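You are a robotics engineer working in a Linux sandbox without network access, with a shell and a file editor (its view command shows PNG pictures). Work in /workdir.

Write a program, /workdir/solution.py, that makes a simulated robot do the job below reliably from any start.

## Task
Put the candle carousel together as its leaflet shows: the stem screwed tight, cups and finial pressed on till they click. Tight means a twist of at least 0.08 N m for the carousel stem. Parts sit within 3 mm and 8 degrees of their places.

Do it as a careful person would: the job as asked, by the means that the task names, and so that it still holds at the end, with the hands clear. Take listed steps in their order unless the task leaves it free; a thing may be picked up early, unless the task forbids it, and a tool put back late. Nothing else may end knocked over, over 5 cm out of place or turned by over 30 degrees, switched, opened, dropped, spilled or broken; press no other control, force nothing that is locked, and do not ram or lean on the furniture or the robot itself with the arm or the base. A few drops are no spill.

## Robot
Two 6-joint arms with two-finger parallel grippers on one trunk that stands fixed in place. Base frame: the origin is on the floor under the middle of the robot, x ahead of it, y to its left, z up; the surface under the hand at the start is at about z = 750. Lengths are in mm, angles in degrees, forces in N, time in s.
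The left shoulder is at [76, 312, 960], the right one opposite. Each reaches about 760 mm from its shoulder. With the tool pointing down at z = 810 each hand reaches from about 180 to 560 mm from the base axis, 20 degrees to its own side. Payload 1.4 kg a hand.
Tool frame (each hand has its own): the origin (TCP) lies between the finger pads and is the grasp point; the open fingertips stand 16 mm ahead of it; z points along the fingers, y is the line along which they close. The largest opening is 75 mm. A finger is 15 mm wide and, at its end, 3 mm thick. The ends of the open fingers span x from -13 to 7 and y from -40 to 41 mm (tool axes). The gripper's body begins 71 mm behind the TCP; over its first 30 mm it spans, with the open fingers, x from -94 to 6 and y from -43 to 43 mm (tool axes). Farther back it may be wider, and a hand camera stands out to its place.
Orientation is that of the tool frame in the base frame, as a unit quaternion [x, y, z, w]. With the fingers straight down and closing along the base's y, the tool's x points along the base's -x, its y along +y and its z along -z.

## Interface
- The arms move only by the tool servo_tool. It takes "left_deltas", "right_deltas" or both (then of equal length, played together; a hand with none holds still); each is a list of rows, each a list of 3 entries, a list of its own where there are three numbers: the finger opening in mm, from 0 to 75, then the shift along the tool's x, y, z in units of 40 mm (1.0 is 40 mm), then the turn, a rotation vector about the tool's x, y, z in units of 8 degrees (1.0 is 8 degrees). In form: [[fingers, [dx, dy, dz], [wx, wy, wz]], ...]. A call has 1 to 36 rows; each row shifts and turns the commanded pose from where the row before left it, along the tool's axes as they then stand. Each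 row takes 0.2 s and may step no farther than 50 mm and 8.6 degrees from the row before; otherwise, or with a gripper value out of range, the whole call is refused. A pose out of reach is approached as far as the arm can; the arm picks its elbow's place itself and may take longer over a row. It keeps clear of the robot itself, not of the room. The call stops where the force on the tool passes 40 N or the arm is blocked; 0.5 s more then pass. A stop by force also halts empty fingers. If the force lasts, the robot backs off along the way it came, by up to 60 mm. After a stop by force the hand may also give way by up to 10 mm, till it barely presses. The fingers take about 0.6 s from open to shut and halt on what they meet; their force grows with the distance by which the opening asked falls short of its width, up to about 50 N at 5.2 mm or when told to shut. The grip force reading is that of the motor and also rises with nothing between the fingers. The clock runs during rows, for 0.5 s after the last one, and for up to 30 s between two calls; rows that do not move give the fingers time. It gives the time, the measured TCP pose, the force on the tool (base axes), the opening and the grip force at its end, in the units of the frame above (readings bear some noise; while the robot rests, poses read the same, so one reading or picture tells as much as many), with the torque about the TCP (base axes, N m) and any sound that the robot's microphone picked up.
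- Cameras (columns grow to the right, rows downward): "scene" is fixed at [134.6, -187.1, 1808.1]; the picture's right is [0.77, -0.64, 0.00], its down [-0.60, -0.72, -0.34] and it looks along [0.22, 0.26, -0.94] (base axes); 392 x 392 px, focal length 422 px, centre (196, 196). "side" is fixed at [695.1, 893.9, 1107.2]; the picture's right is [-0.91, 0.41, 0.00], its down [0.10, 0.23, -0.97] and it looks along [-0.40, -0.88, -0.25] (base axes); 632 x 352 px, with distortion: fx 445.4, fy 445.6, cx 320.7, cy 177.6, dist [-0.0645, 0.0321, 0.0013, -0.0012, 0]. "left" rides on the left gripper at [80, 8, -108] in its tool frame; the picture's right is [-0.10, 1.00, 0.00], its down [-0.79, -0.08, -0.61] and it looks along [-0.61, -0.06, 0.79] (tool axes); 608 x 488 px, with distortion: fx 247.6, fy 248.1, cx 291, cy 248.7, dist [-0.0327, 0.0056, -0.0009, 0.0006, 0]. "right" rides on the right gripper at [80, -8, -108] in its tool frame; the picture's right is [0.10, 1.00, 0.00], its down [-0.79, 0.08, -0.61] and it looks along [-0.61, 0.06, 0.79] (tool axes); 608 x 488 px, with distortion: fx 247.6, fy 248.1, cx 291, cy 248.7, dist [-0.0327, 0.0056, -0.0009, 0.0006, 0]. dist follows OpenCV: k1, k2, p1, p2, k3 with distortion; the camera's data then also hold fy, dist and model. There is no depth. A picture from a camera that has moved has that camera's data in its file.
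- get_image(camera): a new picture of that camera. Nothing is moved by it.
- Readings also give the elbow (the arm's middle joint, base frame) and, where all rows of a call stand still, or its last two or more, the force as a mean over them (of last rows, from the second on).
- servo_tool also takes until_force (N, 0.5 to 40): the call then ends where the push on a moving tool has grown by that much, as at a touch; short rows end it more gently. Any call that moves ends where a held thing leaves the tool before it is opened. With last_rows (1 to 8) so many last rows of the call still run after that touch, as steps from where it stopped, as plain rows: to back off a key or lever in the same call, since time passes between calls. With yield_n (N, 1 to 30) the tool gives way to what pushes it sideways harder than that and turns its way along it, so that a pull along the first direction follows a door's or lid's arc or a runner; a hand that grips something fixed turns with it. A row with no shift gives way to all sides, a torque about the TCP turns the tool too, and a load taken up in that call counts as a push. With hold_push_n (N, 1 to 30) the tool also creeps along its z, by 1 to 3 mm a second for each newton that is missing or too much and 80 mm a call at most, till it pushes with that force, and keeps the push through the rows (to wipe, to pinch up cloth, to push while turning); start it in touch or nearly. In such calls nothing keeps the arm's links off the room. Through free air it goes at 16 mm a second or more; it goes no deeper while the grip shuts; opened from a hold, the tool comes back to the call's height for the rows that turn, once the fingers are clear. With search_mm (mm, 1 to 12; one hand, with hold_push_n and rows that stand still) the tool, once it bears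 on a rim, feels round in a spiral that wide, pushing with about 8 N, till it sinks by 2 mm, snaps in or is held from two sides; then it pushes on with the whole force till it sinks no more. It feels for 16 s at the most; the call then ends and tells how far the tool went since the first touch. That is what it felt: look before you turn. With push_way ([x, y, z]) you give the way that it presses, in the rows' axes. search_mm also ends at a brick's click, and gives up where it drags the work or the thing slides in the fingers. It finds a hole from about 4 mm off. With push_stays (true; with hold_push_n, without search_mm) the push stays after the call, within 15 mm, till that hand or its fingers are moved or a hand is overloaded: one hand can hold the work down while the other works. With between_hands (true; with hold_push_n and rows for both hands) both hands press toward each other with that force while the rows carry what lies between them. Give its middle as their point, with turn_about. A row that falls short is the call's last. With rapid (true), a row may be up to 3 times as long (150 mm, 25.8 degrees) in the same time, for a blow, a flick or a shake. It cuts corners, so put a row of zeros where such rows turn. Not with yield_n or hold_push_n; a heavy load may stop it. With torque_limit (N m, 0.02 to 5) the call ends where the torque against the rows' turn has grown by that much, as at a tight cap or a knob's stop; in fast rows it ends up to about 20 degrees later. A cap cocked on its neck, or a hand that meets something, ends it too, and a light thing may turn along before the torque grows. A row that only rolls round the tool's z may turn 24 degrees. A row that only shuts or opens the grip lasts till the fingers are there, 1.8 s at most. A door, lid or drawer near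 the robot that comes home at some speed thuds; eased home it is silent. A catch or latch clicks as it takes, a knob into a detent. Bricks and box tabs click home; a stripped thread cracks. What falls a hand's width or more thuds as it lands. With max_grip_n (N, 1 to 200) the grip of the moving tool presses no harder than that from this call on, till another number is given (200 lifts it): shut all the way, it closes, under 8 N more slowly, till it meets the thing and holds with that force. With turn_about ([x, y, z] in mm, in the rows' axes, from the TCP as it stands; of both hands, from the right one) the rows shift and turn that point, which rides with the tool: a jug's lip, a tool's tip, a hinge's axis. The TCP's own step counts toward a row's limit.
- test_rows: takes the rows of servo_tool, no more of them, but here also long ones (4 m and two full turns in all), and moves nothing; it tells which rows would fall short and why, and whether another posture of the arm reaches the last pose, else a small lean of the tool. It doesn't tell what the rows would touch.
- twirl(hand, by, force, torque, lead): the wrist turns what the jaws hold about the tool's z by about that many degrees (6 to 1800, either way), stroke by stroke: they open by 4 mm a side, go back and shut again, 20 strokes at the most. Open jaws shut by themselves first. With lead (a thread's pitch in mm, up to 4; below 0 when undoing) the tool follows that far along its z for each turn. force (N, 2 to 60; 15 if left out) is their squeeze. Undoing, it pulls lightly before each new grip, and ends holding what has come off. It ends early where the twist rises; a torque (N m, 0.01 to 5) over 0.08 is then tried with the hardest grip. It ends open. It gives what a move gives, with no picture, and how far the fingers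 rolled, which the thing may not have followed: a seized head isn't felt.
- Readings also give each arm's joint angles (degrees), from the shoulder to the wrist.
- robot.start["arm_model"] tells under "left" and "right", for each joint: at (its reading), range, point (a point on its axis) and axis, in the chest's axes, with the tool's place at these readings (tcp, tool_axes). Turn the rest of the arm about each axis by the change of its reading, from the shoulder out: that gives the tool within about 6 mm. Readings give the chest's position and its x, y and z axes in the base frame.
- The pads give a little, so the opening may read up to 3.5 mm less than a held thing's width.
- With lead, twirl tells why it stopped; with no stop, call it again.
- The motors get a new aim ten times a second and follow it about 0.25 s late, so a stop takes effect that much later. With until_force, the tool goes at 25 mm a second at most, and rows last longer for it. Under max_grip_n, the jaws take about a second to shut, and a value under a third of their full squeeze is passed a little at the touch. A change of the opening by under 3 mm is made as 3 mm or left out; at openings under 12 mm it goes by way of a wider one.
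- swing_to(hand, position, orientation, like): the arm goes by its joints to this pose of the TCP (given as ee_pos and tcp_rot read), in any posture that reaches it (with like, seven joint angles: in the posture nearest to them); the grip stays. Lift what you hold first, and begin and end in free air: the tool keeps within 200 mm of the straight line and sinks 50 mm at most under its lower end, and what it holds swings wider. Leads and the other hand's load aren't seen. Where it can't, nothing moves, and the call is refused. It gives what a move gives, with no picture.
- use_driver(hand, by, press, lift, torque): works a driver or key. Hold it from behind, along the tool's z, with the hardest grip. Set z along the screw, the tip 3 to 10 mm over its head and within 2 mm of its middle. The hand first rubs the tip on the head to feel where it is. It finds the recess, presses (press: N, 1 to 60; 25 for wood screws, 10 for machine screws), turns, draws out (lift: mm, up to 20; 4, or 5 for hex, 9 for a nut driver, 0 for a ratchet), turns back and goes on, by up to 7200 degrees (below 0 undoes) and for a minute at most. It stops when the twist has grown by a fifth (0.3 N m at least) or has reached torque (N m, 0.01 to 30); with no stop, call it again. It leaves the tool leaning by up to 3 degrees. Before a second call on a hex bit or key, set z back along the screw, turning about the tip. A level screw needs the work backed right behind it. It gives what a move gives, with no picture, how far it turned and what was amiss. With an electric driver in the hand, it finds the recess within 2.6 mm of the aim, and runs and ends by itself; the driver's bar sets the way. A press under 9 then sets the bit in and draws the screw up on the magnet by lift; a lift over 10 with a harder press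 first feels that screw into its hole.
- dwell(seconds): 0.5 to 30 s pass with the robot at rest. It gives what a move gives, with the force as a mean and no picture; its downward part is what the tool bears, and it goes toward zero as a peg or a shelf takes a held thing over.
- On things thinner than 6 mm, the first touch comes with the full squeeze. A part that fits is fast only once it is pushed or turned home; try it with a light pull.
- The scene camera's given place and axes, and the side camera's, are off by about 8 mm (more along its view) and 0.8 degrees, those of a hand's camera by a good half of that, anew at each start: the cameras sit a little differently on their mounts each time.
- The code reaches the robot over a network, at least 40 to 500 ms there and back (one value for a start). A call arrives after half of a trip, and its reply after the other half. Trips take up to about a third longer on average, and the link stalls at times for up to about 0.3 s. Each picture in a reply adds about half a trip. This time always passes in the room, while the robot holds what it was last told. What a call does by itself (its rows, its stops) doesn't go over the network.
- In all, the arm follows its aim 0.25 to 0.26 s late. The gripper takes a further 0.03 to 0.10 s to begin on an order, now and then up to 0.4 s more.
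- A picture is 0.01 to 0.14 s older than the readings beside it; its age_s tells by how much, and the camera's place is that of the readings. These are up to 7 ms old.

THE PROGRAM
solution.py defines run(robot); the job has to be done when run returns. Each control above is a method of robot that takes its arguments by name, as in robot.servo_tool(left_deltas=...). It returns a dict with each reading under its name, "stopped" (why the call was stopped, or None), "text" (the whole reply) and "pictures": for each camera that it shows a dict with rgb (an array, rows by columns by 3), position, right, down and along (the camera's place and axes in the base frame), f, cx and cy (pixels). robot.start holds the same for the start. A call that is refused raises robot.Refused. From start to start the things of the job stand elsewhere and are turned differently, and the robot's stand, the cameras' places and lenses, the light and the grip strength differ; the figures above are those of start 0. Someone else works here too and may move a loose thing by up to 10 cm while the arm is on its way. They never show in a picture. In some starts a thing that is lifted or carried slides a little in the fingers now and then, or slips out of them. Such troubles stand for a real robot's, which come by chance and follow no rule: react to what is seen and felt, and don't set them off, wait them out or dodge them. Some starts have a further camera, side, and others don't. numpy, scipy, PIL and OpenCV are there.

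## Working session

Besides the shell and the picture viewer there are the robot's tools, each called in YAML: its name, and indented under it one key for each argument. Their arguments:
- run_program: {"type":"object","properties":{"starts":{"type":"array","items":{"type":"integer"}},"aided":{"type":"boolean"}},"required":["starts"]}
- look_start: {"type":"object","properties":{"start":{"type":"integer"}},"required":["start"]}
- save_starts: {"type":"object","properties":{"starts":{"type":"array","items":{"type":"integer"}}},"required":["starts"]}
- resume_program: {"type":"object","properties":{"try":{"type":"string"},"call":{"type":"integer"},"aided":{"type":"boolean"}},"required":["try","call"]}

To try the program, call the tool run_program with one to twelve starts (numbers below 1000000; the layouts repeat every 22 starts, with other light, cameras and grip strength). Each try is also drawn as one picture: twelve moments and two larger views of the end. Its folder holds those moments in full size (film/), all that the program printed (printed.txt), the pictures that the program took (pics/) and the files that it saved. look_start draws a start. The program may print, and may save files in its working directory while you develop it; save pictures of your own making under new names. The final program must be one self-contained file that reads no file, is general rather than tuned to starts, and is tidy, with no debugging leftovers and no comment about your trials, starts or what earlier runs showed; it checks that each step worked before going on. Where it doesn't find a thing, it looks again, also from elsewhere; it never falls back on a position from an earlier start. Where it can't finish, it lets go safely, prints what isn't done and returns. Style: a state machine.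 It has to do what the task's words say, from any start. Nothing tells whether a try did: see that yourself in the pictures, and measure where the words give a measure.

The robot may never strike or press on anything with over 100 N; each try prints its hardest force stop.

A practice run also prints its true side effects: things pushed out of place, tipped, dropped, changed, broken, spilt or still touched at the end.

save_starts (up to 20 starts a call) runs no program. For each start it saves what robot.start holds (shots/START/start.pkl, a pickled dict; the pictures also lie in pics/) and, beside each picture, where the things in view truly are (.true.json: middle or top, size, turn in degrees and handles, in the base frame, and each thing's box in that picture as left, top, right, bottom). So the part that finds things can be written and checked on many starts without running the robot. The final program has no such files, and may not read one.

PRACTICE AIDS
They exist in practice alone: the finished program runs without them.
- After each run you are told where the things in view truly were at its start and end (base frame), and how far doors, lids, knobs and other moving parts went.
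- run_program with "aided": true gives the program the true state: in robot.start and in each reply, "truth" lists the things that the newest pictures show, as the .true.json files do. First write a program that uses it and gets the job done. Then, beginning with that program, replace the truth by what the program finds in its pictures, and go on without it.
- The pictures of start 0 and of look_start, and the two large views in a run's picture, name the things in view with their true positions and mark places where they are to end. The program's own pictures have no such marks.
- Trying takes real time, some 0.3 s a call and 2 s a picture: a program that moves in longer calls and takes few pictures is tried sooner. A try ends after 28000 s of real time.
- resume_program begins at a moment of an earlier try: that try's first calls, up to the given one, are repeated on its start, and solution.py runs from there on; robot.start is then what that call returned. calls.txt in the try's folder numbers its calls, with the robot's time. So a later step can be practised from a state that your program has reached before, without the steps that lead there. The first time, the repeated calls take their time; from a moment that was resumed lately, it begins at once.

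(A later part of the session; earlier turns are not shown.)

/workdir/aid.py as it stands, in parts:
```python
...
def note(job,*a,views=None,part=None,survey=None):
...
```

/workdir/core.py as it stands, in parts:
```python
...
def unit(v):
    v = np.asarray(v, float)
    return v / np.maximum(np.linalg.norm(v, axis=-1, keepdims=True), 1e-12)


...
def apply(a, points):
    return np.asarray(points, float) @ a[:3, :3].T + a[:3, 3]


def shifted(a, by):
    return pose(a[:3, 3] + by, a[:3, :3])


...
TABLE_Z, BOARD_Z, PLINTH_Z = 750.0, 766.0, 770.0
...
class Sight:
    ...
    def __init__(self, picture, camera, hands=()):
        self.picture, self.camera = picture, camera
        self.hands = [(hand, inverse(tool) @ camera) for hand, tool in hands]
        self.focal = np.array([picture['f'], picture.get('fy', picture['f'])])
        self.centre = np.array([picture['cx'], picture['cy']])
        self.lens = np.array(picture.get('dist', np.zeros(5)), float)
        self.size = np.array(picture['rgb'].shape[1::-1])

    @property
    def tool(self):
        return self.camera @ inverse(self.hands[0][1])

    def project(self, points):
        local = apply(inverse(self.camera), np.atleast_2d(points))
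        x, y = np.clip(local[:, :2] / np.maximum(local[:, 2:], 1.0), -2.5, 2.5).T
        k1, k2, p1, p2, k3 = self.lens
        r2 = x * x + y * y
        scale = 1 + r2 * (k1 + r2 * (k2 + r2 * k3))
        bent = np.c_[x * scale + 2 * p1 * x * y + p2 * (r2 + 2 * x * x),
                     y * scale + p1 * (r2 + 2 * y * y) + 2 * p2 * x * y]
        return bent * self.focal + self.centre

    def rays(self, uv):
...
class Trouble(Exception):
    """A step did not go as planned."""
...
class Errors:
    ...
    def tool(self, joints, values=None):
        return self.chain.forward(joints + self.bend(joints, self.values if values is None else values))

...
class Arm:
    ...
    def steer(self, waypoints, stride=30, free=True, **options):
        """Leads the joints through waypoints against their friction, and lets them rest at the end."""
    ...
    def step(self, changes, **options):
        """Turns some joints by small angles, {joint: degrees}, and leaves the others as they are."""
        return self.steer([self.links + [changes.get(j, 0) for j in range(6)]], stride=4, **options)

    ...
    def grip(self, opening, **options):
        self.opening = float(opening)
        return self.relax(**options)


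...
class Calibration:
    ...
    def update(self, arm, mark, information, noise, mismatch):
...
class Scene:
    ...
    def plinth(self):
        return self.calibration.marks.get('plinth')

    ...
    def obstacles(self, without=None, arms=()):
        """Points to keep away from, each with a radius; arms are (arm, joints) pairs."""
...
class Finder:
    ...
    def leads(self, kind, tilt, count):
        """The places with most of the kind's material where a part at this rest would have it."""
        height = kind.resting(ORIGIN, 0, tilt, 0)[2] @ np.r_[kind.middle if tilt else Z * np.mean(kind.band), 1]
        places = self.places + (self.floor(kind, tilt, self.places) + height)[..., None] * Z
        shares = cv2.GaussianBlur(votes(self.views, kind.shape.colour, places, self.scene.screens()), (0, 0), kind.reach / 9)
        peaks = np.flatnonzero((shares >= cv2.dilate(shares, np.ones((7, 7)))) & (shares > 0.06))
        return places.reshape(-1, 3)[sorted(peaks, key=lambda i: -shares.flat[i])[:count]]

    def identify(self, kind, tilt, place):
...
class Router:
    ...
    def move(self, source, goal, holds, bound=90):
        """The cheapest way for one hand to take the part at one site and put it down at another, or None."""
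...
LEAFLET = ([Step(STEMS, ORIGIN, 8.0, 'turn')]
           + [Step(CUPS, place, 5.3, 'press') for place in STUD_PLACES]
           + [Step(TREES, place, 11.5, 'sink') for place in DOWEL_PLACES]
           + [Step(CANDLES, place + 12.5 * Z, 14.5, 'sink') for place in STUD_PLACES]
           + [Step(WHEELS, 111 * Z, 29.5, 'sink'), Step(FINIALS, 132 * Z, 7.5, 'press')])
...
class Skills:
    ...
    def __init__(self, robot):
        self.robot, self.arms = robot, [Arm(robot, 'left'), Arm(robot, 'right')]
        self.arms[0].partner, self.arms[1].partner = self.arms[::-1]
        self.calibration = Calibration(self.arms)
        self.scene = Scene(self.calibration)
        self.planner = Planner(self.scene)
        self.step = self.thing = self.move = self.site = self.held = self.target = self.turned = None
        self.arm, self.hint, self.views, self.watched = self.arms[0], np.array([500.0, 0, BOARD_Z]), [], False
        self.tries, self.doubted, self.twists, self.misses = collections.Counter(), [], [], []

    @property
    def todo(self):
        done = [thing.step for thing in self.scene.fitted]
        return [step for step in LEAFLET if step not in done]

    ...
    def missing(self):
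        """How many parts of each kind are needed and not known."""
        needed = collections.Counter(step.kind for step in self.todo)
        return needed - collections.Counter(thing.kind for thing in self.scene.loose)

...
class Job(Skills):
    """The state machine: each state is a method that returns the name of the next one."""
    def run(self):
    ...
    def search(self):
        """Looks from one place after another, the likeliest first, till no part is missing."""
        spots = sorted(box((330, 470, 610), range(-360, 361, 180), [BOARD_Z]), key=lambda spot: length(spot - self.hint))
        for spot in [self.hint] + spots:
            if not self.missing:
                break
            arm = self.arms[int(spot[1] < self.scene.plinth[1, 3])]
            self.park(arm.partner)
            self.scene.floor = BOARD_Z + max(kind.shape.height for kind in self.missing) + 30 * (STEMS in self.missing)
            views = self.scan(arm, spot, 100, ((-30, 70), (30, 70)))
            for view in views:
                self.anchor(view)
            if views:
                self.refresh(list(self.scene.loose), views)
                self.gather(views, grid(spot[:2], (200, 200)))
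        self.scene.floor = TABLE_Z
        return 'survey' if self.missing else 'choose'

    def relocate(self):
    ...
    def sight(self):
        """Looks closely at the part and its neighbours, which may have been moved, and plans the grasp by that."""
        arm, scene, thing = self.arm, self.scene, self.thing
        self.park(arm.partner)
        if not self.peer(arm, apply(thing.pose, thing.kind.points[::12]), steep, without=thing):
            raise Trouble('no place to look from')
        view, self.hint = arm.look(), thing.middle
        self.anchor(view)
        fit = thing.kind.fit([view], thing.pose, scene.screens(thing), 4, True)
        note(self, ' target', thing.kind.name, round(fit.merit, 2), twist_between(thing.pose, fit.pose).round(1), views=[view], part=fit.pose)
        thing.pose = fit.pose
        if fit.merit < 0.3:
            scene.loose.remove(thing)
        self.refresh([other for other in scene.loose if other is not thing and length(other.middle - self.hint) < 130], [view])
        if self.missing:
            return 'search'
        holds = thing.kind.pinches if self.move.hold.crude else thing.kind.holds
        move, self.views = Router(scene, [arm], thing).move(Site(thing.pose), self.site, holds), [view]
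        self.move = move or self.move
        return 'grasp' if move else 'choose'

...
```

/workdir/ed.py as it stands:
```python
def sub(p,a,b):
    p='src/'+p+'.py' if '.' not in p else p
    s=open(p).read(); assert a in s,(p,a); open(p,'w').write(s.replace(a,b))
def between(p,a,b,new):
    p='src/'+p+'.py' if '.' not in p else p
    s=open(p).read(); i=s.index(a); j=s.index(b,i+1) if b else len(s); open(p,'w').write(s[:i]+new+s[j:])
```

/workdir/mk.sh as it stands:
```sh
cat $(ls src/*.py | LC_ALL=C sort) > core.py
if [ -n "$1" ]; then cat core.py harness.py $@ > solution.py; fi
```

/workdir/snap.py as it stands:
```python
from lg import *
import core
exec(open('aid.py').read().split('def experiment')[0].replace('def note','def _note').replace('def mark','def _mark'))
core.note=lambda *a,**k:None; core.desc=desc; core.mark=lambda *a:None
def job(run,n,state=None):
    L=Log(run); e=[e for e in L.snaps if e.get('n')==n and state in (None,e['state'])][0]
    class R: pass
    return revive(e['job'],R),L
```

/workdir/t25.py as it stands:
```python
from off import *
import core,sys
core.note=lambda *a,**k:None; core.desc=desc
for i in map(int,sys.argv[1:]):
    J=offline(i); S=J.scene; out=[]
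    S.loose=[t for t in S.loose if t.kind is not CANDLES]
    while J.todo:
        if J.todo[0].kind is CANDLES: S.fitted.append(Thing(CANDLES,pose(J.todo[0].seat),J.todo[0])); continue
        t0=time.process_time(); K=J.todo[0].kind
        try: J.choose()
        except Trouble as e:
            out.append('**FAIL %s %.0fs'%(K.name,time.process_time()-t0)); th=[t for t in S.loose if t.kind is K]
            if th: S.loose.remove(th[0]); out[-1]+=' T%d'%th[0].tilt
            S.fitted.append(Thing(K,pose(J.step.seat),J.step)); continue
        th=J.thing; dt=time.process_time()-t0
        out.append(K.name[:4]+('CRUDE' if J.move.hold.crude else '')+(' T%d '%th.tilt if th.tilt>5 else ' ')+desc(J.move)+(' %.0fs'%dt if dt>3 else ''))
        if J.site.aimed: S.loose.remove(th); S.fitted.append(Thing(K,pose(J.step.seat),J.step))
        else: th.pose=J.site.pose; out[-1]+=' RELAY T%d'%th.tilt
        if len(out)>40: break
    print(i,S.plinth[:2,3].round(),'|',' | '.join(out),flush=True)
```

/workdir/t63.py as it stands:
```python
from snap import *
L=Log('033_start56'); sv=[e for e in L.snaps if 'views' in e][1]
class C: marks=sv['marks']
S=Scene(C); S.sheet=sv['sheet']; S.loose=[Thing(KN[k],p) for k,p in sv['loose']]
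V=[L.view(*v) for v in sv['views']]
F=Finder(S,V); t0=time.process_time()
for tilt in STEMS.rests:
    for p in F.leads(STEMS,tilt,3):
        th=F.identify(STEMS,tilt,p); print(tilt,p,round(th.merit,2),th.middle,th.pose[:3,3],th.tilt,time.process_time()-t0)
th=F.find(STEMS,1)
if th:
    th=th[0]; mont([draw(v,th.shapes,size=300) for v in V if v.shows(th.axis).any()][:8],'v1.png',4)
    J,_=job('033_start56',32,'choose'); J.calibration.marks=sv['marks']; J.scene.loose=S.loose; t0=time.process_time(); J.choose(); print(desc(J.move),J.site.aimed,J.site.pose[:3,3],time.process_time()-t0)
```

View /workdir/v1.png

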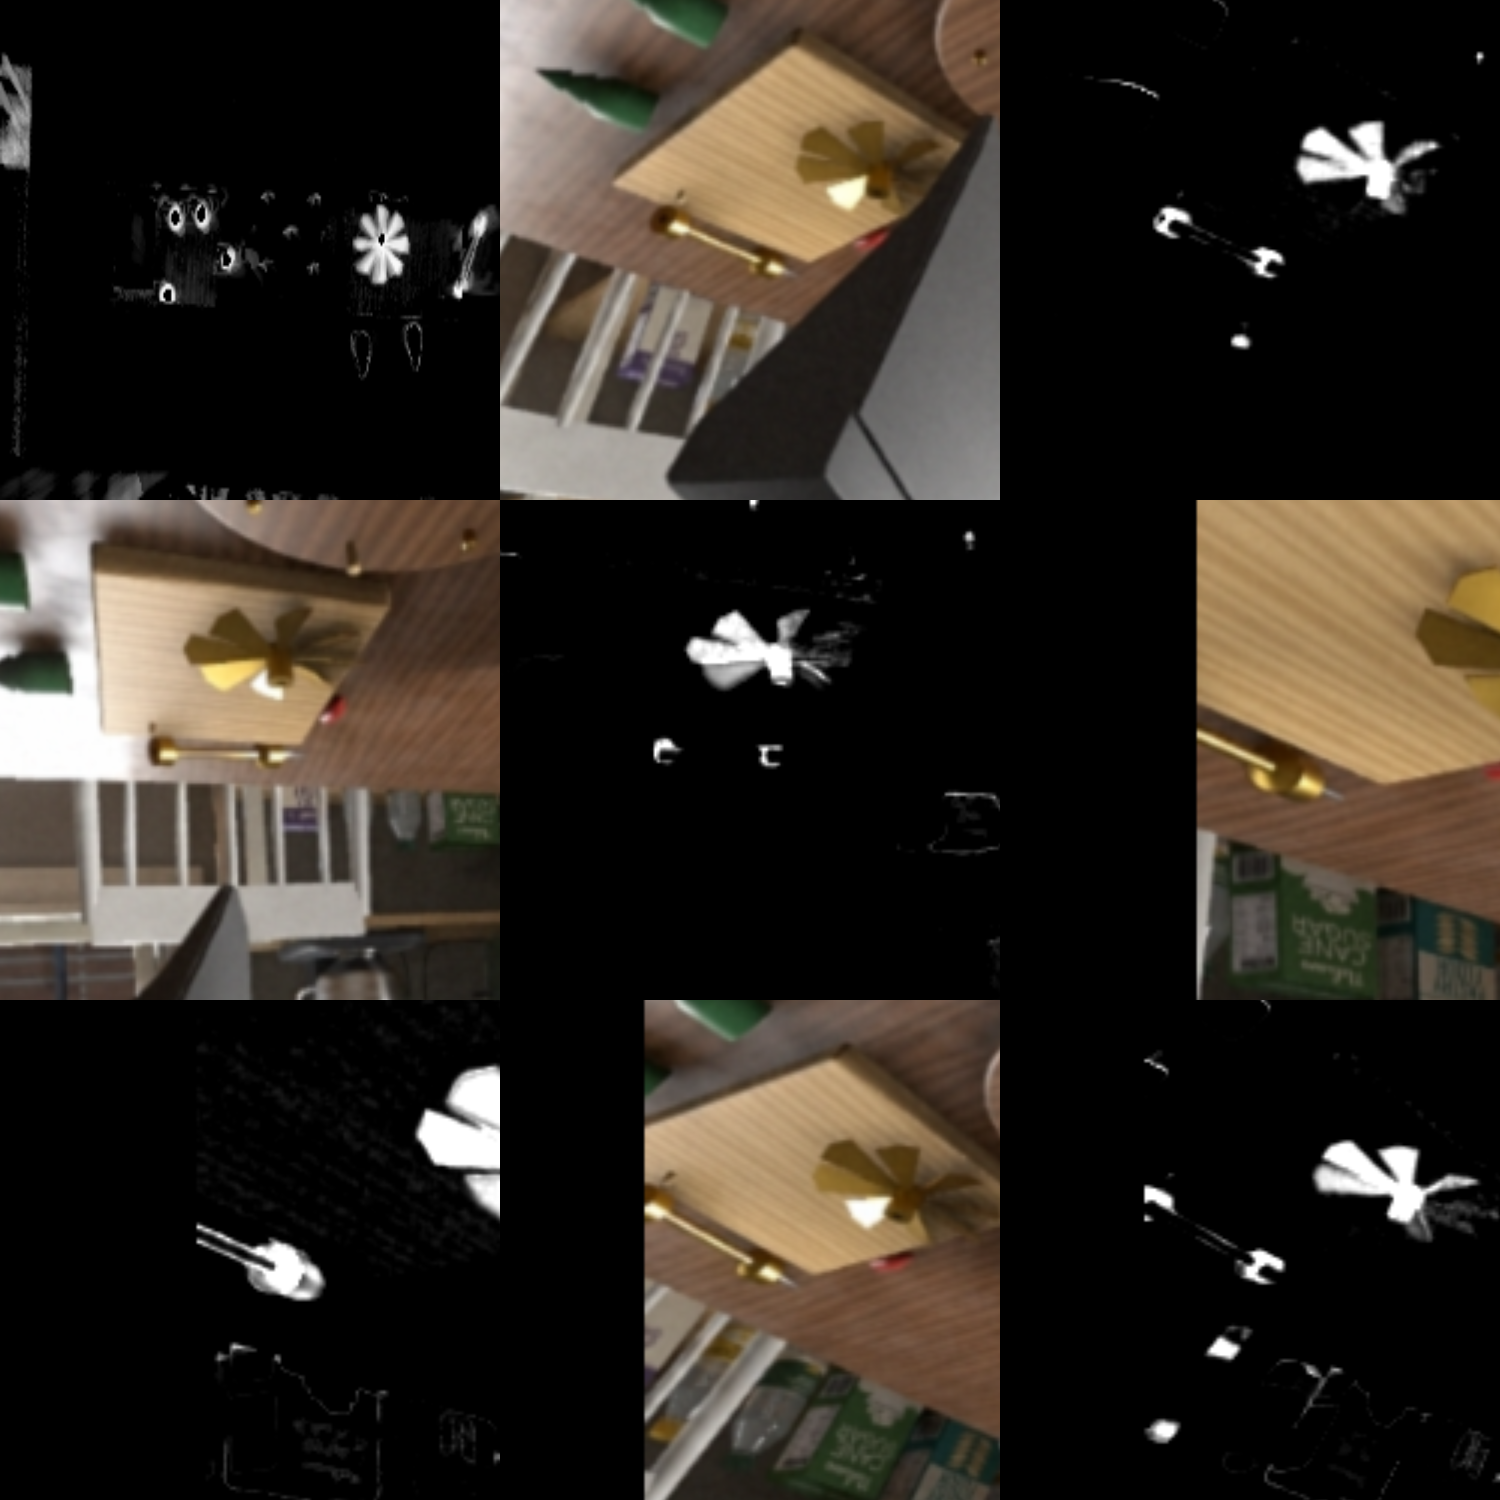

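```bash
cd /workdir && python - <<'E'
from ed import *
sub('fz_find','''        return places.reshape(-1, 3)[sorted(peaks, key=lambda i: -shares.flat[i])[:count]]
''','''        peaks = places.reshape(-1, 3)[sorted(peaks, key=lambda i: -shares.flat[i])]
        return peaks[cdist(peaks, self.scene.obstacles()[:, :3]).min(axis=1) > 0.4 * kind.width][:count]
''')
E
sh mk.sh; OMP_NUM_THREADS=1 python t63.py
```

```text
0 [ 496.   -296.    869.36] 0.07 [ 495.75 -295.89  868.89] [ 495.77 -295.94  765.89] 0.03025580036208545 1.657025645
0 [ 484.   -312.    869.36] 0.05 [ 486.13 -311.76  868.38] [ 486.1  -311.68  765.38] 0.04934614542366828 1.8170369819999999
0 [608.  400.  853.5] 0.05 [611.04 397.31 853.01] [610.98 397.34 750.01] 0.03223330797923707 1.927319137
90 [ 520.   -292.    777.46] 0.17 [ 521.52 -292.88  776.2 ] [ 589.07 -215.12  776.75] 90.30665498159935 4.984591554
90 [ 548.   -304.    777.46] 0.14 [ 549.09 -304.03  778.13] [ 545.85 -201.09  777.29] 89.53205018833668 6.503236276
90 [ 572.  -464.   761.6] 0.57 [ 571.6  -460.63  764.3 ] [ 479.35 -418.09  781.33] 99.51301692125652 7.714037315
r c18 l-119 a10 -47/22>90/29 False [ 320.  -163.   761.6] 4.215741955000002
```

```bash
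cd /workdir && python - <<'E'
from ed import *
sub('fz_find','''        return peaks[cdist(peaks, self.scene.obstacles()[:, :3]).min(axis=1) > 0.4 * kind.width][:count]
''','''        gaps = cdist(peaks * [1, 1, 0.4], self.scene.obstacles()[:, :3] * [1, 1, 0.4]).min(axis=1)
        return peaks[gaps > 0.4 * kind.width][:count]
''')
sub('h_job','''        self.tries, self.doubted, self.twists, self.misses = collections.Counter(), [], [], []
''','''        self.tries, self.sought = collections.Counter(), collections.Counter()
        self.doubted, self.twists, self.misses = [], [], []
''')
sub('h_job','''    @property
    def holding(self):''','''    @property
    def stuck(self):
        """Whether no part is known for the next step."""
        return bool(self.todo) and all(thing.kind is not self.todo[0].kind for thing in self.scene.loose)

    @property
    def holding(self):''')
sub('h_job','''        """Looks from one place after another, the likeliest first, till no part is missing."""''','''        """Looks for missing parts from one place after another; those sought in vain wait till they are needed."""''')
sub('h_job','''            if not self.missing:
                break
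''','''            if not (self.missing - self.sought or self.stuck):
                break
''')
sub('h_job','''        self.scene.floor = TABLE_Z
        return 'survey' if self.missing else 'choose'
''','''        self.scene.floor, self.sought = TABLE_Z, self.missing
        return 'survey' if self.stuck else 'choose'
''')
sub('h_job','''        if self.missing:
            return 'search'
''','''        if thing not in scene.loose or self.missing - self.sought:
            return 'search'
''')
E
cat > x12.py <<'E'
STOP=lambda job,state:job.robot.n>1700 or job.tries['survey']>1 or job.tries['recover']>20
class Dropper(Job):
    def carry(self):
        i=LEAFLET.index(self.step)
        if not hasattr(self,'dropped'): self.dropped=set(); self.rng=np.random.default_rng(int(abs(self.robot.start['left_ee_pos'][0])*10))
        key=self.step.kind.name+str(sum(t.kind is self.step.kind for t in self.scene.fitted)//2)
        if key not in self.dropped and not self.move.hold.crude:
            self.dropped.add(key); arm=self.arm
            to=unit((self.scene.plinth[:3,3]-arm.tool[:3,3])*[1,1,0])
            goal=shifted(arm.tool,to*self.rng.uniform(0,50)+Z*self.rng.uniform(0,25))
            way=self.planner.way(arm,goal,-2)
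            if way is not None and len(way)==1: arm.steer(way)
            arm.grip(self.move.hold.opening); arm.grip(0)
            note(self,'DROP',self.step.kind.name,apply(arm.tool,self.held[:3,3]).round())
            raise Trouble('test drop')
        return Job.carry(self)
def mark(job,state,_m=mark):
    d={k:job.__dict__.pop(k) for k in ('rng',) if k in job.__dict__}
    try: _m(job,state)
    finally: job.__dict__.update(d)
def experiment(robot):
    try: Dropper(robot).run()
    except SystemExit: pass
    print('end cpu',time.process_time())
E
sh mk.sh aid.py x12.py; OMP_NUM_THREADS=1 python t63.py; OMP_NUM_THREADS=1 python t25.py 7 | cut -c1-600
```

```text
0 [ 496.   -296.    869.36] 0.07 [ 495.75 -295.89  868.89] [ 495.77 -295.94  765.89] 0.03025580036208545 1.8765880309999998
0 [ 484.   -312.    869.36] 0.05 [ 486.13 -311.76  868.38] [ 486.1  -311.68  765.38] 0.04934614542366828 2.060033679
0 [608.  400.  853.5] 0.05 [611.04 397.31 853.01] [610.98 397.34 750.01] 0.03223330797923707 2.1821133049999997
90 [ 572.  -464.   761.6] 0.57 [ 571.6  -460.63  764.3 ] [ 479.35 -418.09  781.33] 99.51301692125652 5.265994571999999
90 [ 484.   -420.    777.46] 0.42 [ 487.69 -421.46  779.32] [ 580.07 -463.98  762.98] 80.87603223065123 7.126989689
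90 [676.  472.  761.6] 0.07 [673.77 473.81 759.91] [768.55 433.49 760.99] 90.59941859474107 7.643413623
r c18 l-119 a10 -47/22>90/29 False [ 320.  -163.   761.6] 4.624805071000001
7 [506. 104.] | stem r c5 l-50 a2 29/50>71/50 | cup l c21 l-19 a10 0/19>-18/20 | cup l c14 l0 a7 0/0>0/0 | cup T63 r c28 l19 a13 93/44>-28/20 | cupCRUDE T113 l c10 l-110 a10 104/3>-90/50 8s RELAY T59 | cup T59 l c23 l-29 a7 79/29>-48/30 | tree r c11 l-50 a10 19/50>51/50 3s | tree T89 r c15 l-119 a13 -12/30>135/29 11s RELAY T90 | tree T90 l c20 l39 a13 -45/50>-88/39 | vane l c18 l-50 a10 -28/50>1/50 | fini T89 r c61 l59 a13 55/29>-18/60 16s
```

run_program:
  starts: [53,78,57,59]
  aided: true

```text
start 53: the program ran to its end; ended at 2370 s after 1008 calls; force stops 0; side effects: none; picture: runs/034_start53/film.png
truly, at the start (base frame, mm): carousel plinth middle [484.0, 50.0, 766.0], turned -90.0 degrees; carousel candle middle [422.0, 325.0, 798.0], turned 90.0 degrees; carousel candle middle [512.0, 325.0, 798.0], turned 90.0 degrees; carousel candle middle [422.0, 375.0, 798.0], turned 90.0 degrees; carousel candle middle [512.0, 375.0, 798.0], turned 90.0 degrees; wooden fir tree middle [477.0, -272.0, 795.0], turned -7.0 degrees; wooden fir tree middle [427.0, -225.0, 795.0], turned -90.0 degrees; vane wheel middle [467.0, -145.0, 776.0], turned -90.0 degrees; candle cup middle [394.0, 207.0, 780.0], turned -84.0 degrees; candle cup middle [396.0, 258.0, 780.0], turned 179.0 degrees; candle cup middle [457.0, 285.0, 780.0], turned 157.0 degrees; candle cup middle [447.0, 208.0, 780.0], turned 122.0 degrees; carousel stem middle [427.0, -275.0, 836.0], turned -90.0 degrees; finial middle [565.0, -132.0, 758.0], turned 26.0 degrees; trimmings board middle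 [467.0, -195.0, 762.0], turned -180.0 degrees; candle board middle [467.0, 295.0, 767.0], turned 0.0 degrees
truly, at the end (base frame, mm): carousel plinth middle [483.0, 51.0, 766.0], turned -93.0 degrees; carousel candle middle [530.0, 1.0, 815.0], turned 48.0 degrees; carousel candle middle [534.0, 96.0, 815.0], turned 40.0 degrees; carousel candle middle [433.0, 5.0, 815.0], turned 88.0 degrees; carousel candle middle [438.0, 102.0, 815.0], turned -35.0 degrees; wooden fir tree middle [487.0, 121.0, 799.0], turned 45.0 degrees; wooden fir tree middle [480.0, -19.0, 799.0], turned 138.0 degrees; vane wheel middle [484.0, 51.0, 891.0], turned -89.0 degrees; candle cup middle [529.0, 1.0, 784.0], turned -2.0 degrees; candle cup middle [437.0, 101.0, 784.0], turned -170.0 degrees; candle cup middle [433.0, 5.0, 784.0], turned 145.0 degrees; candle cup middle [533.0, 97.0, 784.0], turned -60.0 degrees; carousel stem middle [483.0, 51.0, 841.0], turned -34.0 degrees; finial middle [483.0, 51.0, 917.0], turned -64.0 degrees; candle board middle [467.0, 295.0, 767.0], turned 0.0 degrees; trimmings board middle [467.0, -195.0, 762.0], turned 180.0 degrees

start 78: the program ran to its end; ended at 1090 s after 559 calls; force stops 0; side effects: none; picture: runs/034_start78/film.png
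truly, at the start (base frame, mm): carousel plinth middle [553.0, -59.0, 766.0], turned -90.0 degrees; carousel candle middle [472.0, 225.0, 798.0], turned 90.0 degrees; carousel candle middle [562.0, 225.0, 798.0], turned 90.0 degrees; carousel candle middle [472.0, 275.0, 798.0], turned 90.0 degrees; carousel candle middle [562.0, 275.0, 798.0], turned 90.0 degrees; wooden fir tree middle [383.0, -210.0, 763.0], turned -86.0 degrees; wooden fir tree middle [396.0, -314.0, 763.0], turned -81.0 degrees; vane wheel middle [542.0, -243.0, 776.0], turned 2.0 degrees; candle cup middle [504.0, 61.0, 765.0], turned 173.0 degrees; candle cup middle [563.0, 117.0, 780.0], turned -95.0 degrees; candle cup middle [451.0, 182.0, 780.0], turned -51.0 degrees; candle cup middle [557.0, 170.0, 780.0], turned 90.0 degrees; carousel stem middle [477.0, -375.0, 836.0], turned -90.0 degrees; finial middle [603.0, -337.0, 758.0], turned -148.0 degrees; trimmings board middle [517.0, -295.0, 762.0], turned -180.0 degrees; blue gym shorts middle [420.0, 648.0, 785.0], its own corners (two of the hem, then the upper outer ends) [[451.0, 691.0, 755.0], [353.0, 671.0, 755.0], [354.0, 709.0, 774.0], [430.0, 758.0, 756.0]], the middle of its top edge [334.0, 646.0, 807.0], 21% lying open
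truly, at the end (base frame, mm): carousel plinth middle [553.0, -59.0, 766.0], turned -93.0 degrees; carousel candle middle [472.0, 225.0, 798.0], turned 90.0 degrees; carousel candle middle [562.0, 225.0, 798.0], turned 90.0 degrees; carousel candle middle [472.0, 275.0, 798.0], turned 90.0 degrees; carousel candle middle [562.0, 275.0, 798.0], turned 90.0 degrees; wooden fir tree middle [383.0, -210.0, 763.0], turned -86.0 degrees; wooden fir tree middle [396.0, -314.0, 763.0], turned -81.0 degrees; vane wheel middle [542.0, -243.0, 776.0], turned 2.0 degrees; candle cup middle [507.0, -8.0, 784.0], turned -103.0 degrees; candle cup middle [561.0, 71.0, 766.0], turned -95.0 degrees; candle cup middle [598.0, -109.0, 784.0], turned -75.0 degrees; candle cup middle [603.0, -13.0, 784.0], turned 56.0 degrees; carousel stem middle [553.0, -59.0, 841.0], turned -37.0 degrees; finial middle [603.0, -337.0, 758.0], turned -148.0 degrees; candle board middle [517.0, 195.0, 767.0], turned 0.0 degrees; candle carousel leaflet middle [807.0, -49.0, 883.0], turned -90.0 degrees

start 57: the program ran to its end; ended at 2702 s after 1078 calls; force stops 0; side effects: none; picture: runs/034_start57/film.png
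truly, at the start (base frame, mm): carousel plinth middle [484.0, 50.0, 766.0], turned -90.0 degrees; carousel candle middle [422.0, 325.0, 798.0], turned 90.0 degrees; carousel candle middle [512.0, 325.0, 798.0], turned 90.0 degrees; carousel candle middle [422.0, 375.0, 798.0], turned 90.0 degrees; carousel candle middle [512.0, 375.0, 798.0], turned 90.0 degrees; wooden fir tree middle [482.0, -233.0, 795.0], turned -57.0 degrees; wooden fir tree middle [427.0, -225.0, 795.0], turned -90.0 degrees; vane wheel middle [476.0, -114.0, 776.0], turned 85.0 degrees; candle cup middle [444.0, 170.0, 766.0], turned 9.0 degrees; candle cup middle [507.0, 210.0, 780.0], turned 90.0 degrees; candle cup middle [428.0, 237.0, 780.0], turned -104.0 degrees; candle cup middle [507.0, 270.0, 780.0], turned 90.0 degrees; carousel stem middle [427.0, -275.0, 836.0], turned -90.0 degrees; finial middle [581.0, -235.0, 758.0], turned 21.0 degrees; blue gym shorts middle [370.0, 748.0, 785.0], its own corners (two of the hem, then the upper outer ends) [[401.0, 791.0, 755.0], [303.0, 771.0, 755.0], [304.0, 809.0, 774.0], [380.0, 858.0, 756.0]], the middle of its top edge [284.0, 746.0, 807.0], 21% lying open; shallow washing basket middle [360.0, 740.0, 772.0], turned 0.0 degrees
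truly, at the end (base frame, mm): carousel plinth middle [484.0, 45.0, 766.0], turned -91.0 degrees; carousel candle middle [437.0, 94.0, 815.0], turned 158.0 degrees; carousel candle middle [435.0, -1.0, 815.0], turned -73.0 degrees; carousel candle middle [532.0, 93.0, 815.0], turned 27.0 degrees; carousel candle middle [530.0, -3.0, 815.0], turned 46.0 degrees; wooden fir tree middle [483.0, -25.0, 799.0], turned -134.0 degrees; wooden fir tree middle [484.0, 116.0, 799.0], turned -25.0 degrees; vane wheel middle [484.0, 46.0, 891.0], turned 60.0 degrees; candle cup middle [436.0, 94.0, 784.0], turned -178.0 degrees; candle cup middle [435.0, -2.0, 784.0], turned -95.0 degrees; candle cup middle [532.0, 93.0, 784.0], turned -153.0 degrees; candle cup middle [531.0, -3.0, 784.0], turned 49.0 degrees; carousel stem middle [484.0, 45.0, 841.0], turned -32.0 degrees; finial middle [694.0, -271.0, 758.0], turned 23.0 degrees; candle board middle [467.0, 295.0, 767.0], turned 0.0 degrees; trimmings board middle [467.0, -195.0, 762.0], turned 180.0 degrees

start 59: the program ran to its end; ended at 314 s after 116 calls; force stops 0; side effects: cc stem on the floor; picture: runs/034_start59/film.png
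truly, at the start (base frame, mm): carousel plinth middle [490.0, -50.0, 766.0], turned -90.0 degrees; carousel candle middle [472.0, 225.0, 798.0], turned 90.0 degrees; carousel candle middle [562.0, 225.0, 798.0], turned 90.0 degrees; carousel candle middle [472.0, 275.0, 798.0], turned 90.0 degrees; carousel candle middle [562.0, 275.0, 798.0], turned 90.0 degrees; wooden fir tree middle [654.0, -298.0, 763.0], turned 95.0 degrees; wooden fir tree middle [477.0, -325.0, 795.0], turned -90.0 degrees; vane wheel middle [517.0, -245.0, 776.0], turned -90.0 degrees; candle cup middle [493.0, 105.0, 780.0], turned -120.0 degrees; candle cup middle [557.0, 110.0, 780.0], turned 90.0 degrees; candle cup middle [477.0, 170.0, 780.0], turned 90.0 degrees; candle cup middle [557.0, 170.0, 780.0], turned 90.0 degrees; carousel stem middle [477.0, -375.0, 836.0], turned -90.0 degrees; finial middle [614.0, -288.0, 758.0], turned 35.0 degrees; blue gym shorts middle [420.0, 648.0, 785.0], its own corners (two of the hem, then the upper outer ends) [[451.0, 691.0, 755.0], [353.0, 671.0, 755.0], [354.0, 709.0, 774.0], [430.0, 758.0, 756.0]], the middle of its top edge [334.0, 646.0, 807.0], 21% lying open; shallow washing basket middle [410.0, 640.0, 772.0], turned 0.0 degrees
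truly, at the end (base frame, mm): carousel plinth middle [490.0, -50.0, 766.0], turned -90.0 degrees; carousel candle middle [472.0, 225.0, 798.0], turned 90.0 degrees; carousel candle middle [562.0, 225.0, 798.0], turned 90.0 degrees; carousel candle middle [472.0, 275.0, 798.0], turned 90.0 degrees; carousel candle middle [562.0, 275.0, 798.0], turned 90.0 degrees; wooden fir tree middle [654.0, -298.0, 763.0], turned 95.0 degrees; wooden fir tree middle [477.0, -323.0, 795.0], turned -95.0 degrees; vane wheel middle [517.0, -245.0, 776.0], turned -90.0 degrees; candle cup middle [493.0, 105.0, 780.0], turned -120.0 degrees; candle cup middle [557.0, 110.0, 780.0], turned 90.0 degrees; candle cup middle [477.0, 170.0, 780.0], turned 90.0 degrees; candle cup middle [557.0, 170.0, 780.0], turned 90.0 degrees; carousel stem middle [-80.0, -405.0, 12.0], turned -99.0 degrees; finial middle [614.0, -288.0, 758.0], turned 35.0 degrees; trimmings board middle [517.0, -295.0, 762.0], turned 180.0 degrees; candle board middle [517.0, 195.0, 767.0], turned 0.0 degrees
```

```bash
cd /workdir && for d in runs/034_*; do echo "== $d $(tail -1 $d/out.txt)"; grep '^[a-z_]*: \|^Not\|Traceback\|Error\|DROP\| found \| choose [a-z]' $d/out.txt | sed -n '14,$p' | grep -v 'test drop' | cut -c1-110; done
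```

```text
== runs/034_start53 end cpu 315.474629754
33 > choose cpu 43
33 choose stem [ 437. -265.  868.] 0 r c5 l-39 a2 29/39>71/39 seat 5 
45 DROP stem [ 446. -217.  822.] 
54 found stem 0.77 [ 455. -209.  870.] 0 
54 found tree 0.79 [ 327. -166.  762.] 90 
54 > choose cpu 48
54 choose stem [ 455. -209.  870.] 0 r c5 l-39 a2 0/40>71/40 seat 5 
318 > choose cpu 61
318 choose cup [388. 271. 781.] 0 l c13 l0 a7 0/0>0/0 seat 13 
333 DROP cup [391. 255. 806.] 
342 found cup 0.85 [394. 254. 777.] 0 
342 > choose cpu 66
342 choose cup [442. 218. 777.] 0 l c15 l0 a13 0/0>0/0 seat 15 
372 > choose cpu 75
372 choose cup [386. 218. 779.] 0 l c20 l-19 a10 -90/19>-21/19 seat 20 
402 > choose cpu 82
402 choose cup [392. 255. 780.] 0 l c13 l-9 a7 -29/9>39/9 seat 13 
416 DROP cup [401. 228. 817.] 
424 found cup 0.88 [402. 227. 783.] 0 
424 > choose cpu 87
424 choose cup [402. 227. 783.] 0 l c13 l0 a13 0/0>0/0 seat 13 
453 > choose cpu 95
453 choose cup [445. 294. 781.] 0 l c14 l0 a13 0/0>0/0 seat 14 
484 > choose cpu 104
484 choose tree [ 484. -261.  792.] 0 r c17 l-50 a10 0/50>8/49 seat 17 
499 DROP tree [ 480. -232.  800.] 
508 found tree 0.8 [ 482. -229.  792.] 0 
508 > choose cpu 112
508 choose tree [ 482. -229.  792.] 0 l c14 l-50 a7 -50/50>-1/49 seat 14 
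549 > choose cpu 120
549 choose tree [ 322. -165.  763.] 90 r c11 l100 a10 -144/10>134/9 [338. -78. 763.] 54 
569 > choose cpu 140
569 choose tree [323. -60. 763.] 90 r c15 l-59 a13 -45/30>38/59 seat 15 
603 > choose cpu 149
603 choose candle [500. 391. 798.] 0 l c6 l-29 a2 9/30>-41/29 seat 6 
620 DROP candle [495. 374. 815.] 
629 found candle 0.89 [451. 384. 786.] 90 
629 > choose cpu 161
629 choose candle [502. 334. 798.] 0 l c6 l-59 a2 0/59>-51/59 seat 6 
663 > choose cpu 174
663 choose candle [412. 337. 798.] 0 l c11 l-29 a7 10/30>-31/29 seat 11 
717 > choose cpu 189
717 choose candle [411. 388. 798.] 0 l c6 l-19 a2 0/19>19/19 seat 6 
733 DROP candle [415. 353. 811.] 
recover: stopped in row 2 (left hand): the held thing left the tool; the commanded pose is now the measured on
742 found candle 0.83 [463. 360. 786.] 90 
742 > choose cpu 197
742 choose candle [462. 383. 787.] 91 l c35 l100 a13 167/9>89/9 [320. -92. 756.] 80 
772 > choose cpu 222
772 choose candle [324. -63. 756.] 90 r c18 l-70 a13 -90/19>48/69 seat 18 
809 > choose cpu 243
809 choose candle [460. 359. 789.] 89 l c24 l-90 a13 0/1>0/0 [320.  92. 756.] 69 
844 > choose cpu 258
844 choose candle [324.  54. 756.] 90 l c18 l-70 a13 90/19>-31/69 seat 18 
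885 > choose cpu 265
885 choose vane wheel [ 466. -134.  777.] 1 l c17 l-59 a10 -47/59>-31/59 seat 17 
900 DROP vane wheel [472. -93. 804.] 
910 found vane wheel 0.74 [470. -92. 782.] 1 
910 > choose cpu 273
910 choose vane wheel [470. -92. 782.] 1 r c16 l-59 a7 11/58>28/59 seat 16 
943 > choose cpu 289
943 choose finial [ 563. -116.  758.] 91 r c73 l59 a13 103/32>-21/59 seat 73 
963 DROP finial [536. -60. 794.] 
973 found finial 0.74 [539. -56. 763.] 0 
973 > choose cpu 297
973 choose finial [539. -56. 763.] 0 r c34 l-29 a10 60/30>39/29 seat 34 
1000 > choose cpu 306
== runs/034_start57 end cpu 382.050869159
32 > choose cpu 42
32 choose stem [ 429. -291.  870.] 0 r c5 l-39 a2 19/40>67/40 seat 5 
44 DROP stem [ 436. -241.  800.] 
57 found stem 0.68 [ 436. -240.  870.] 0 
57 found tree 0.79 [ 411. -206.  780.] 91 
57 > choose cpu 52
57 choose stem [ 436. -240.  870.] 0 r c5 l-39 a2 9/40>67/40 seat 5 
310 > choose cpu 64
310 choose cup [527. 197. 780.] 0 l c17 l-19 a10 -10/19>-44/20 seat 17 
325 DROP cup [518. 159. 812.] 
334 found cup 0.66 [519. 134. 766.] 105 
334 > choose cpu 71
334 choose cup [448. 222. 781.] 0 l c17 l-19 a10 10/19>-44/20 seat 17 
382 > choose cpu 77
382 choose cup [529. 250. 781.] 0 l c28 l29 a7 60/30>25/29 seat 28 
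444 > choose cpu 85
444 choose cup [460. 152. 765.] 72 r c29 l29 a13 76/42>-24/29 seat 29 
460 DROP cup [466. 122. 797.] 
469 found cup 0.68 [473. 141. 762.] 56 
469 > choose cpu 90
469 choose cup [473. 141. 762.] 56 l c22 l19 a7 -96/36>-114/20 seat 22 
498 > choose cpu 96
498 choose cup [517. 136. 765.] 110 l c19 l90 a10 42/28>-108/32 [320.  72. 758.] 72 
520 > choose cpu 112
520 choose cup [320.  59. 765.] 59 r c17 l9 a10 90/49>116/10 seat 17 
555 > choose cpu 120
555 choose tree [ 482. -251.  792.] 0 r c17 l-50 a7 10/50>-13/49 seat 17 
574 DROP tree [ 488. -217.  808.] 
582 found tree 0.81 [ 441. -224.  784.] 88 
582 > choose cpu 129
582 choose tree [ 389. -210.  782.] 89 l c22 l29 a13 -70/59>-103/30 seat 22 
619 > choose cpu 137
619 choose tree [ 442. -219.  782.] 88 r c17 l29 a13 9/58>96/29 seat 17 
659 > choose cpu 146
659 choose candle [447. 316. 798.] 0 l c6 l-29 a2 9/29>-43/29 seat 6 
678 DROP candle [451. 294. 822.] 
687 found candle 0.81 [446. 255. 774.] 89 
687 > choose cpu 158
687 choose candle [538. 362. 797.] 0 l c6 l-59 a2 9/60>-53/59 seat 6 
696 found candle 0.75 [536. 356. 798.] 0 
696 > choose cpu 167
696 choose candle [536. 356. 798.] 0 l c6 l-59 a2 0/59>-53/59 seat 6 
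705 found candle 0.77 [536. 356. 798.] 0 
705 > choose cpu 175
705 choose candle [536. 356. 798.] 0 l c6 l-59 a2 0/59>-53/59 seat 6 
714 found candle 0.78 [536. 356. 799.] 0 
714 > choose cpu 184
714 choose candle [536. 356. 799.] 0 l c6 l-59 a2 0/59>-53/59 seat 6 
723 found candle 0.77 [536. 356. 798.] 0 
723 > choose cpu 192
723 choose candle [536. 356. 798.] 0 l c6 l-59 a2 0/59>-54/59 seat 6 
733 found candle 0.79 [537. 356. 798.] 0 
733 > choose cpu 200
733 choose candle [537. 356. 798.] 0 l c6 l-59 a2 0/59>-54/59 seat 6 
742 found candle 0.76 [537. 356. 799.] 0 
742 > choose cpu 209
742 choose candle [537. 356. 799.] 0 l c6 l-59 a2 0/59>-54/59 seat 6 
751 found candle 0.77 [537. 356. 799.] 0 
751 > choose cpu 216
751 choose candle [537. 356. 799.] 0 l c6 l-59 a2 0/59>-54/59 seat 6 
760 found candle 0.76 [535. 356. 801.] 0 
760 > choose cpu 224
760 choose candle [535. 356. 801.] 0 l c6 l-39 a2 0/39>-44/39 seat 6 
770 found candle 0.77 [537. 356. 799.] 0 
770 > choose cpu 232
770 choose candle [537. 356. 799.] 0 l c6 l-59 a2 0/59>-54/59 seat 6 
779 found candle 0.75 [552. 303. 779.] 123 
779 > choose cpu 240
779 choose candle [446. 359. 797.] 0 l c6 l-59 a2 20/59>-54/59 seat 6 
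812 > choose cpu 252
812 choose candle [536. 312. 797.] 0 l c19 l-29 a7 9/29>-34/29 seat 19 
821 found candle 0.74 [538. 355. 798.] 0 
821 > choose cpu 256
821 choose candle [538. 355. 798.] 0 l c13 l-29 a7 9/30>-34/29 seat 13 
859 > choose cpu 268
859 choose candle [535. 302. 797.] 0 l c6 l-59 a2 0/59>-23/59 seat 6 
872 DROP candle [544. 306. 837.] 
880 found candle 0.88 [506. 306. 791.] 89 
880 > choose cpu 275
880 choose candle [448. 256. 772.] 86 l c15 l-70 a13 86/16>-23/69 seat 15 
918 > choose cpu 283
918 choose candle [507. 305. 791.] 89 l c27 l59 a13 -3/29>26/59 seat 27 
958 > choose cpu 290
958 choose vane wheel [ 473. -127.  780.] 1 r c15 l-59 a10 7/59>36/59 seat 15 
973 DROP vane wheel [ 477. -105.  801.] 
982 found vane wheel 0.71 [ 493. -109.  780.] 2 
982 > choose cpu 300
982 choose vane wheel [ 493. -109.  780.] 2 l c16 l-50 a10 -20/49>-23/49 seat 16 
1023 > choose cpu 317
1023 choose finial [ 575. -254.  759.] 89 r c59 l-70 a13 82/21>46/69 seat 59 
1035 found finial 0.71 [ 608. -325.  761.] 90 
1035 > choose cpu 331
1035 choose finial [ 608. -325.  761.] 90 r c70 l-70 a13 56/35>46/69 seat 70 
grasp: the fingers have missed the finial
1057 > choose cpu 351
1057 choose finial [ 609. -323.  759.] 90 r c22 l110 a13 -68/19>-45/19 [311. -51. 758.] 95 
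1067 found finial 0.75 [ 684. -297.  758.] 91 
1067 > choose cpu 369
1067 choose finial [ 684. -297.  758.] 91 r c38 l100 a13 -3/21>-45/9 [311. -51. 758.] 110 
1069 > choose cpu 381
choose: no way to bring a finial
1073 > choose cpu 381
choose: no way to bring a finial
Not done: finial
== runs/034_start59 end cpu 64.021716115
31 > choose cpu 41
31 choose stem [ 472. -392.  870.] 0 r c5 l-29 a2 -40/30>58/29 seat 5 
45 DROP stem [ 472. -386.  807.] 
== runs/034_start78 end cpu 108.044570263
40 > choose cpu 52
40 choose stem [ 479. -394.  871.] 1 r c5 l-39 a2 -10/40>47/39 seat 5 
53 DROP stem [ 483. -374.  808.] 
62 found stem 0.79 [ 486. -369.  868.] 1 
62 > choose cpu 56
62 choose stem [ 486. -369.  868.] 1 r c5 l-39 a2 -10/40>47/39 seat 5 
325 > choose cpu 68
325 choose cup [588.  95. 782.] 0 l c30 l-50 a10 0/49>-45/49 seat 30 
339 DROP cup [591.  85. 826.] 
348 found cup 0.69 [591.  83. 781.] 0 
348 > choose cpu 71
348 choose cup [582. 145. 781.] 0 l c32 l-50 a7 -9/49>-45/49 seat 32 
387 > choose cpu 79
387 choose cup [477. 164. 780.] 0 r c26 l-39 a10 60/40>34/40 seat 26 
418 > choose cpu 83
418 choose cup [593.  84. 779.] 0 l c21 l-29 a7 -19/29>-45/29 seat 21 
433 DROP cup [585.  50. 820.] 
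458 found cup 0.49 [582.  47. 767.] 141 
458 > choose cpu 95
458 choose cup [523.  41. 765.] 57 r c28 l19 a7 93/37>-35/19 seat 28 
491 > choose cpu 101
choose: no way to bring a cup
495 > choose cpu 102
choose: no way to bring a cup
499 > choose cpu 102
choose: no way to bring a cup
503 > choose cpu 102
choose: no way to bring a cup
507 > choose cpu 103
choose: no way to bring a cup
511 > choose cpu 103
choose: no way to bring a cup
515 > choose cpu 103
choose: no way to bring a cup
519 > choose cpu 104
choose: no way to bring a cup
523 > choose cpu 104
choose: no way to bring a cup
527 > choose cpu 104
choose: no way to bring a cup
531 > choose cpu 105
choose: no way to bring a cup
535 > choose cpu 105
choose: no way to bring a cup
539 > choose cpu 105
choose: no way to bring a cup
543 > choose cpu 106
choose: no way to bring a cup
547 > choose cpu 106
choose: no way to bring a cup
551 > choose cpu 106
choose: no way to bring a cup
555 > choose cpu 107
choose: no way to bring a cup
559 > choose cpu 107
choose: no way to bring a cup
```

```bash
cd /workdir && ls runs | tail -5 && sed -n '/^687 choose candle/,/^705 choose/p' runs/034_start57/out.txt | cut -c1-140 && sed -n '/^1023 choose finial/,$p' runs/034_start57/out.txt | grep -v anchor | cut -c1-140
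```

```text
033_start56
034_start53
034_start57
034_start59
034_start78
687 choose candle [538. 362. 797.] 0 l c6 l-59 a2 9/60>-53/59 seat 6 
687 > sight cpu 163
689  target candle 0.87 [-1.7 -6.7 -1.5  0.   0.4 -0. ] T [512, 375, 798] 90 0 P [484, 45] -91
689 > grasp cpu 165
691  above 0.0 [0. 0. 0. 0. 0. 0.] T [512, 375, 798] 90 0 P [484, 45] -91
692 > search cpu 165
696 anchor candle board 0.68 [ 0.4  0.2 -1.8  0.3  0.3  0.1] 
696 anchor plinth 0.85 [ 0.4 -0.3 -1.4  0.3  0.4 -1. ] 
696  sight candle 0.88 [ 1.7 -2.6 -1.8  1.7 -0.1  0.7] 
696 found candle 0.75 [536. 356. 798.] 0 
696 > choose cpu 167
696 choose candle [536. 356. 798.] 0 l c6 l-59 a2 0/59>-53/59 seat 6 
696 > sight cpu 172
698  target candle 0.86 [ 0.  -2.2 -1.3  0.1  0.3 -0. ] T [512, 375, 798] 90 0 P [484, 45] -91
698 > grasp cpu 174
700  above 0.0 [0. 0. 0. 0. 0. 0.] T [512, 375, 798] 90 0 P [484, 45] -91
701 > search cpu 174
705 anchor candle board 0.67 [-0.5  0.7 -0.8  0.1  0.3  0.2] 
705 anchor plinth 0.86 [-0.2 -1.4 -0.7  0.1  0.2 -0.2] 
705  sight candle 0.88 [-0.4 -0.7 -0.8  0.5 -0.   0.1] 
705 found candle 0.77 [536. 356. 798.] 0 
705 > choose cpu 175
705 choose candle [536. 356. 798.] 0 l c6 l-59 a2 0/59>-53/59 seat 6 
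1023 choose finial [ 575. -254.  759.] 89 r c59 l-70 a13 82/21>46/69 seat 59 
1023 > sight cpu 329
1027  target finial 0.72 [-1.8 -0.5  1.5 -0.4 -0.1 -1.2] T [581, -235, 758] 21 90 P [484, 45] -91
1027 > grasp cpu 330
1030  above 0.0 [0. 0. 0. 0. 0. 0.] T [621, -302, 758] 21 90 P [484, 45] -91
1031 > search cpu 331
1035 found finial 0.71 [ 608. -325.  761.] 90 
1035 > choose cpu 331
1035 choose finial [ 608. -325.  761.] 90 r c70 l-70 a13 56/35>46/69 seat 70 
1035 > sight cpu 351
1037  target finial 0.65 [ 1.2  0.9 -0.4  0.1  0.   0.4] T [621, -302, 758] 21 90 P [484, 45] -91
1037 > grasp cpu 351
1039  above 0.67 [-1.2  0.7  0.3 -0.4 -0.1 -0.4] T [621, -302, 758] 21 90 P [484, 45] -91
grasp: the fingers have missed the finial
1053 > recover cpu 351
1057 > search cpu 351
1057 > choose cpu 351
1057 choose finial [ 609. -323.  759.] 90 r c22 l110 a13 -68/19>-45/19 [311. -51. 758.] 95 
1057 > sight cpu 368
1061  target finial 0.0 [0. 0. 0. 0. 0. 0.] T [694, -271, 758] 23 90 P [484, 45] -91
1061 > search cpu 369
1067 found finial 0.75 [ 684. -297.  758.] 91 
1067 > choose cpu 369
1067 choose finial [ 684. -297.  758.] 91 r c38 l100 a13 -3/21>-45/9 [311. -51. 758.] 110 
1067 > sight cpu 380
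1069  target finial 0.75 [-1.   0.5 -3.5  0.5  0.2 -0. ] T [694, -271, 758] 23 90 P [484, 45] -91
1069 > choose cpu 381
choose: no way to bring a finial
1069 > recover cpu 381
1073 > search cpu 381
1073 > choose cpu 381
choose: no way to bring a finial
1073 > recover cpu 381
1077 > give_up cpu 381
Not done: finial
end cpu 382.050869159
```

```bash
cd /workdir && sed -n '/^433 DROP/,/^495/p' runs/034_start78/out.txt | grep -v anchor | cut -c1-140 | head -50
```

```text
433 DROP cup [585.  50. 820.] 
carry: test drop
433 > recover cpu 85
437 > search cpu 85
441  sight cup 0.33 [-2.3 -7.3 -1.9  4.5  0.4 -1.5] 
445  sight cup 0.47 [-2.8 -5.2 -0.2  2.2  0.2 -1.3] 
450  sight cup 0.42 [ 0.8 -3.3 -2.1 -0.6 -0.   3.6] 
454  sight cup 0.24 [ 0.5  1.6  0.  -3.9 -0.3 -2.4] 
458  sight cup 0.49 [-1.4  1.6 -1.2 -2.3 -0.1 -0.7] 
458 found cup 0.49 [582.  47. 767.] 141 
458 > choose cpu 95
458 choose cup [523.  41. 765.] 57 r c28 l19 a7 93/37>-35/19 seat 28 
458 > sight cpu 95
461  target cup 0.75 [ 5.4  2.3  4.6 -1.  -0.   0.2] T [504, 61, 765] 173 56 P [552, -59] -93
461  sight cup 0.5 [ 5.8  2.8  1.2 -0.3 -3.9  2.3] 
461 > grasp cpu 96
464  above 0.46 [-3.4 -1.3 -0.8  2.4  0.1 -2.5] T [504, 61, 765] 173 56 P [552, -59] -93
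471 grip 1.1 17.8 53.9 
472 > carry cpu 97
474 > watch cpu 97
477 hover m [0.7  0.63 0.49] miss [ 3.98  1.26 12.16] lean [1.08 0.8 ] own [ 0.7 -1.4  3.1] T [511, -7, 797] -103 1 P [552, -59] -93
482 trim 0.12 [ 1.44  0.92 10.47] 
486 landed m [0.71 0.62 0.49] miss [-1.78 -1.17  1.11] lean [2.9 1.9] own [-1.3 -0.8 -0.4] T [507, -9, 786] -103 2 P [552, -59] -93
486 > press cpu 101
487 press 13 [-0.37 -0.3   1.31] None None 
488 press 17 [-1.26  0.36  0.14] None snap 
488 > release cpu 101
491 > choose cpu 101
choose: no way to bring a cup
491 > recover cpu 102
495 > search cpu 102
```

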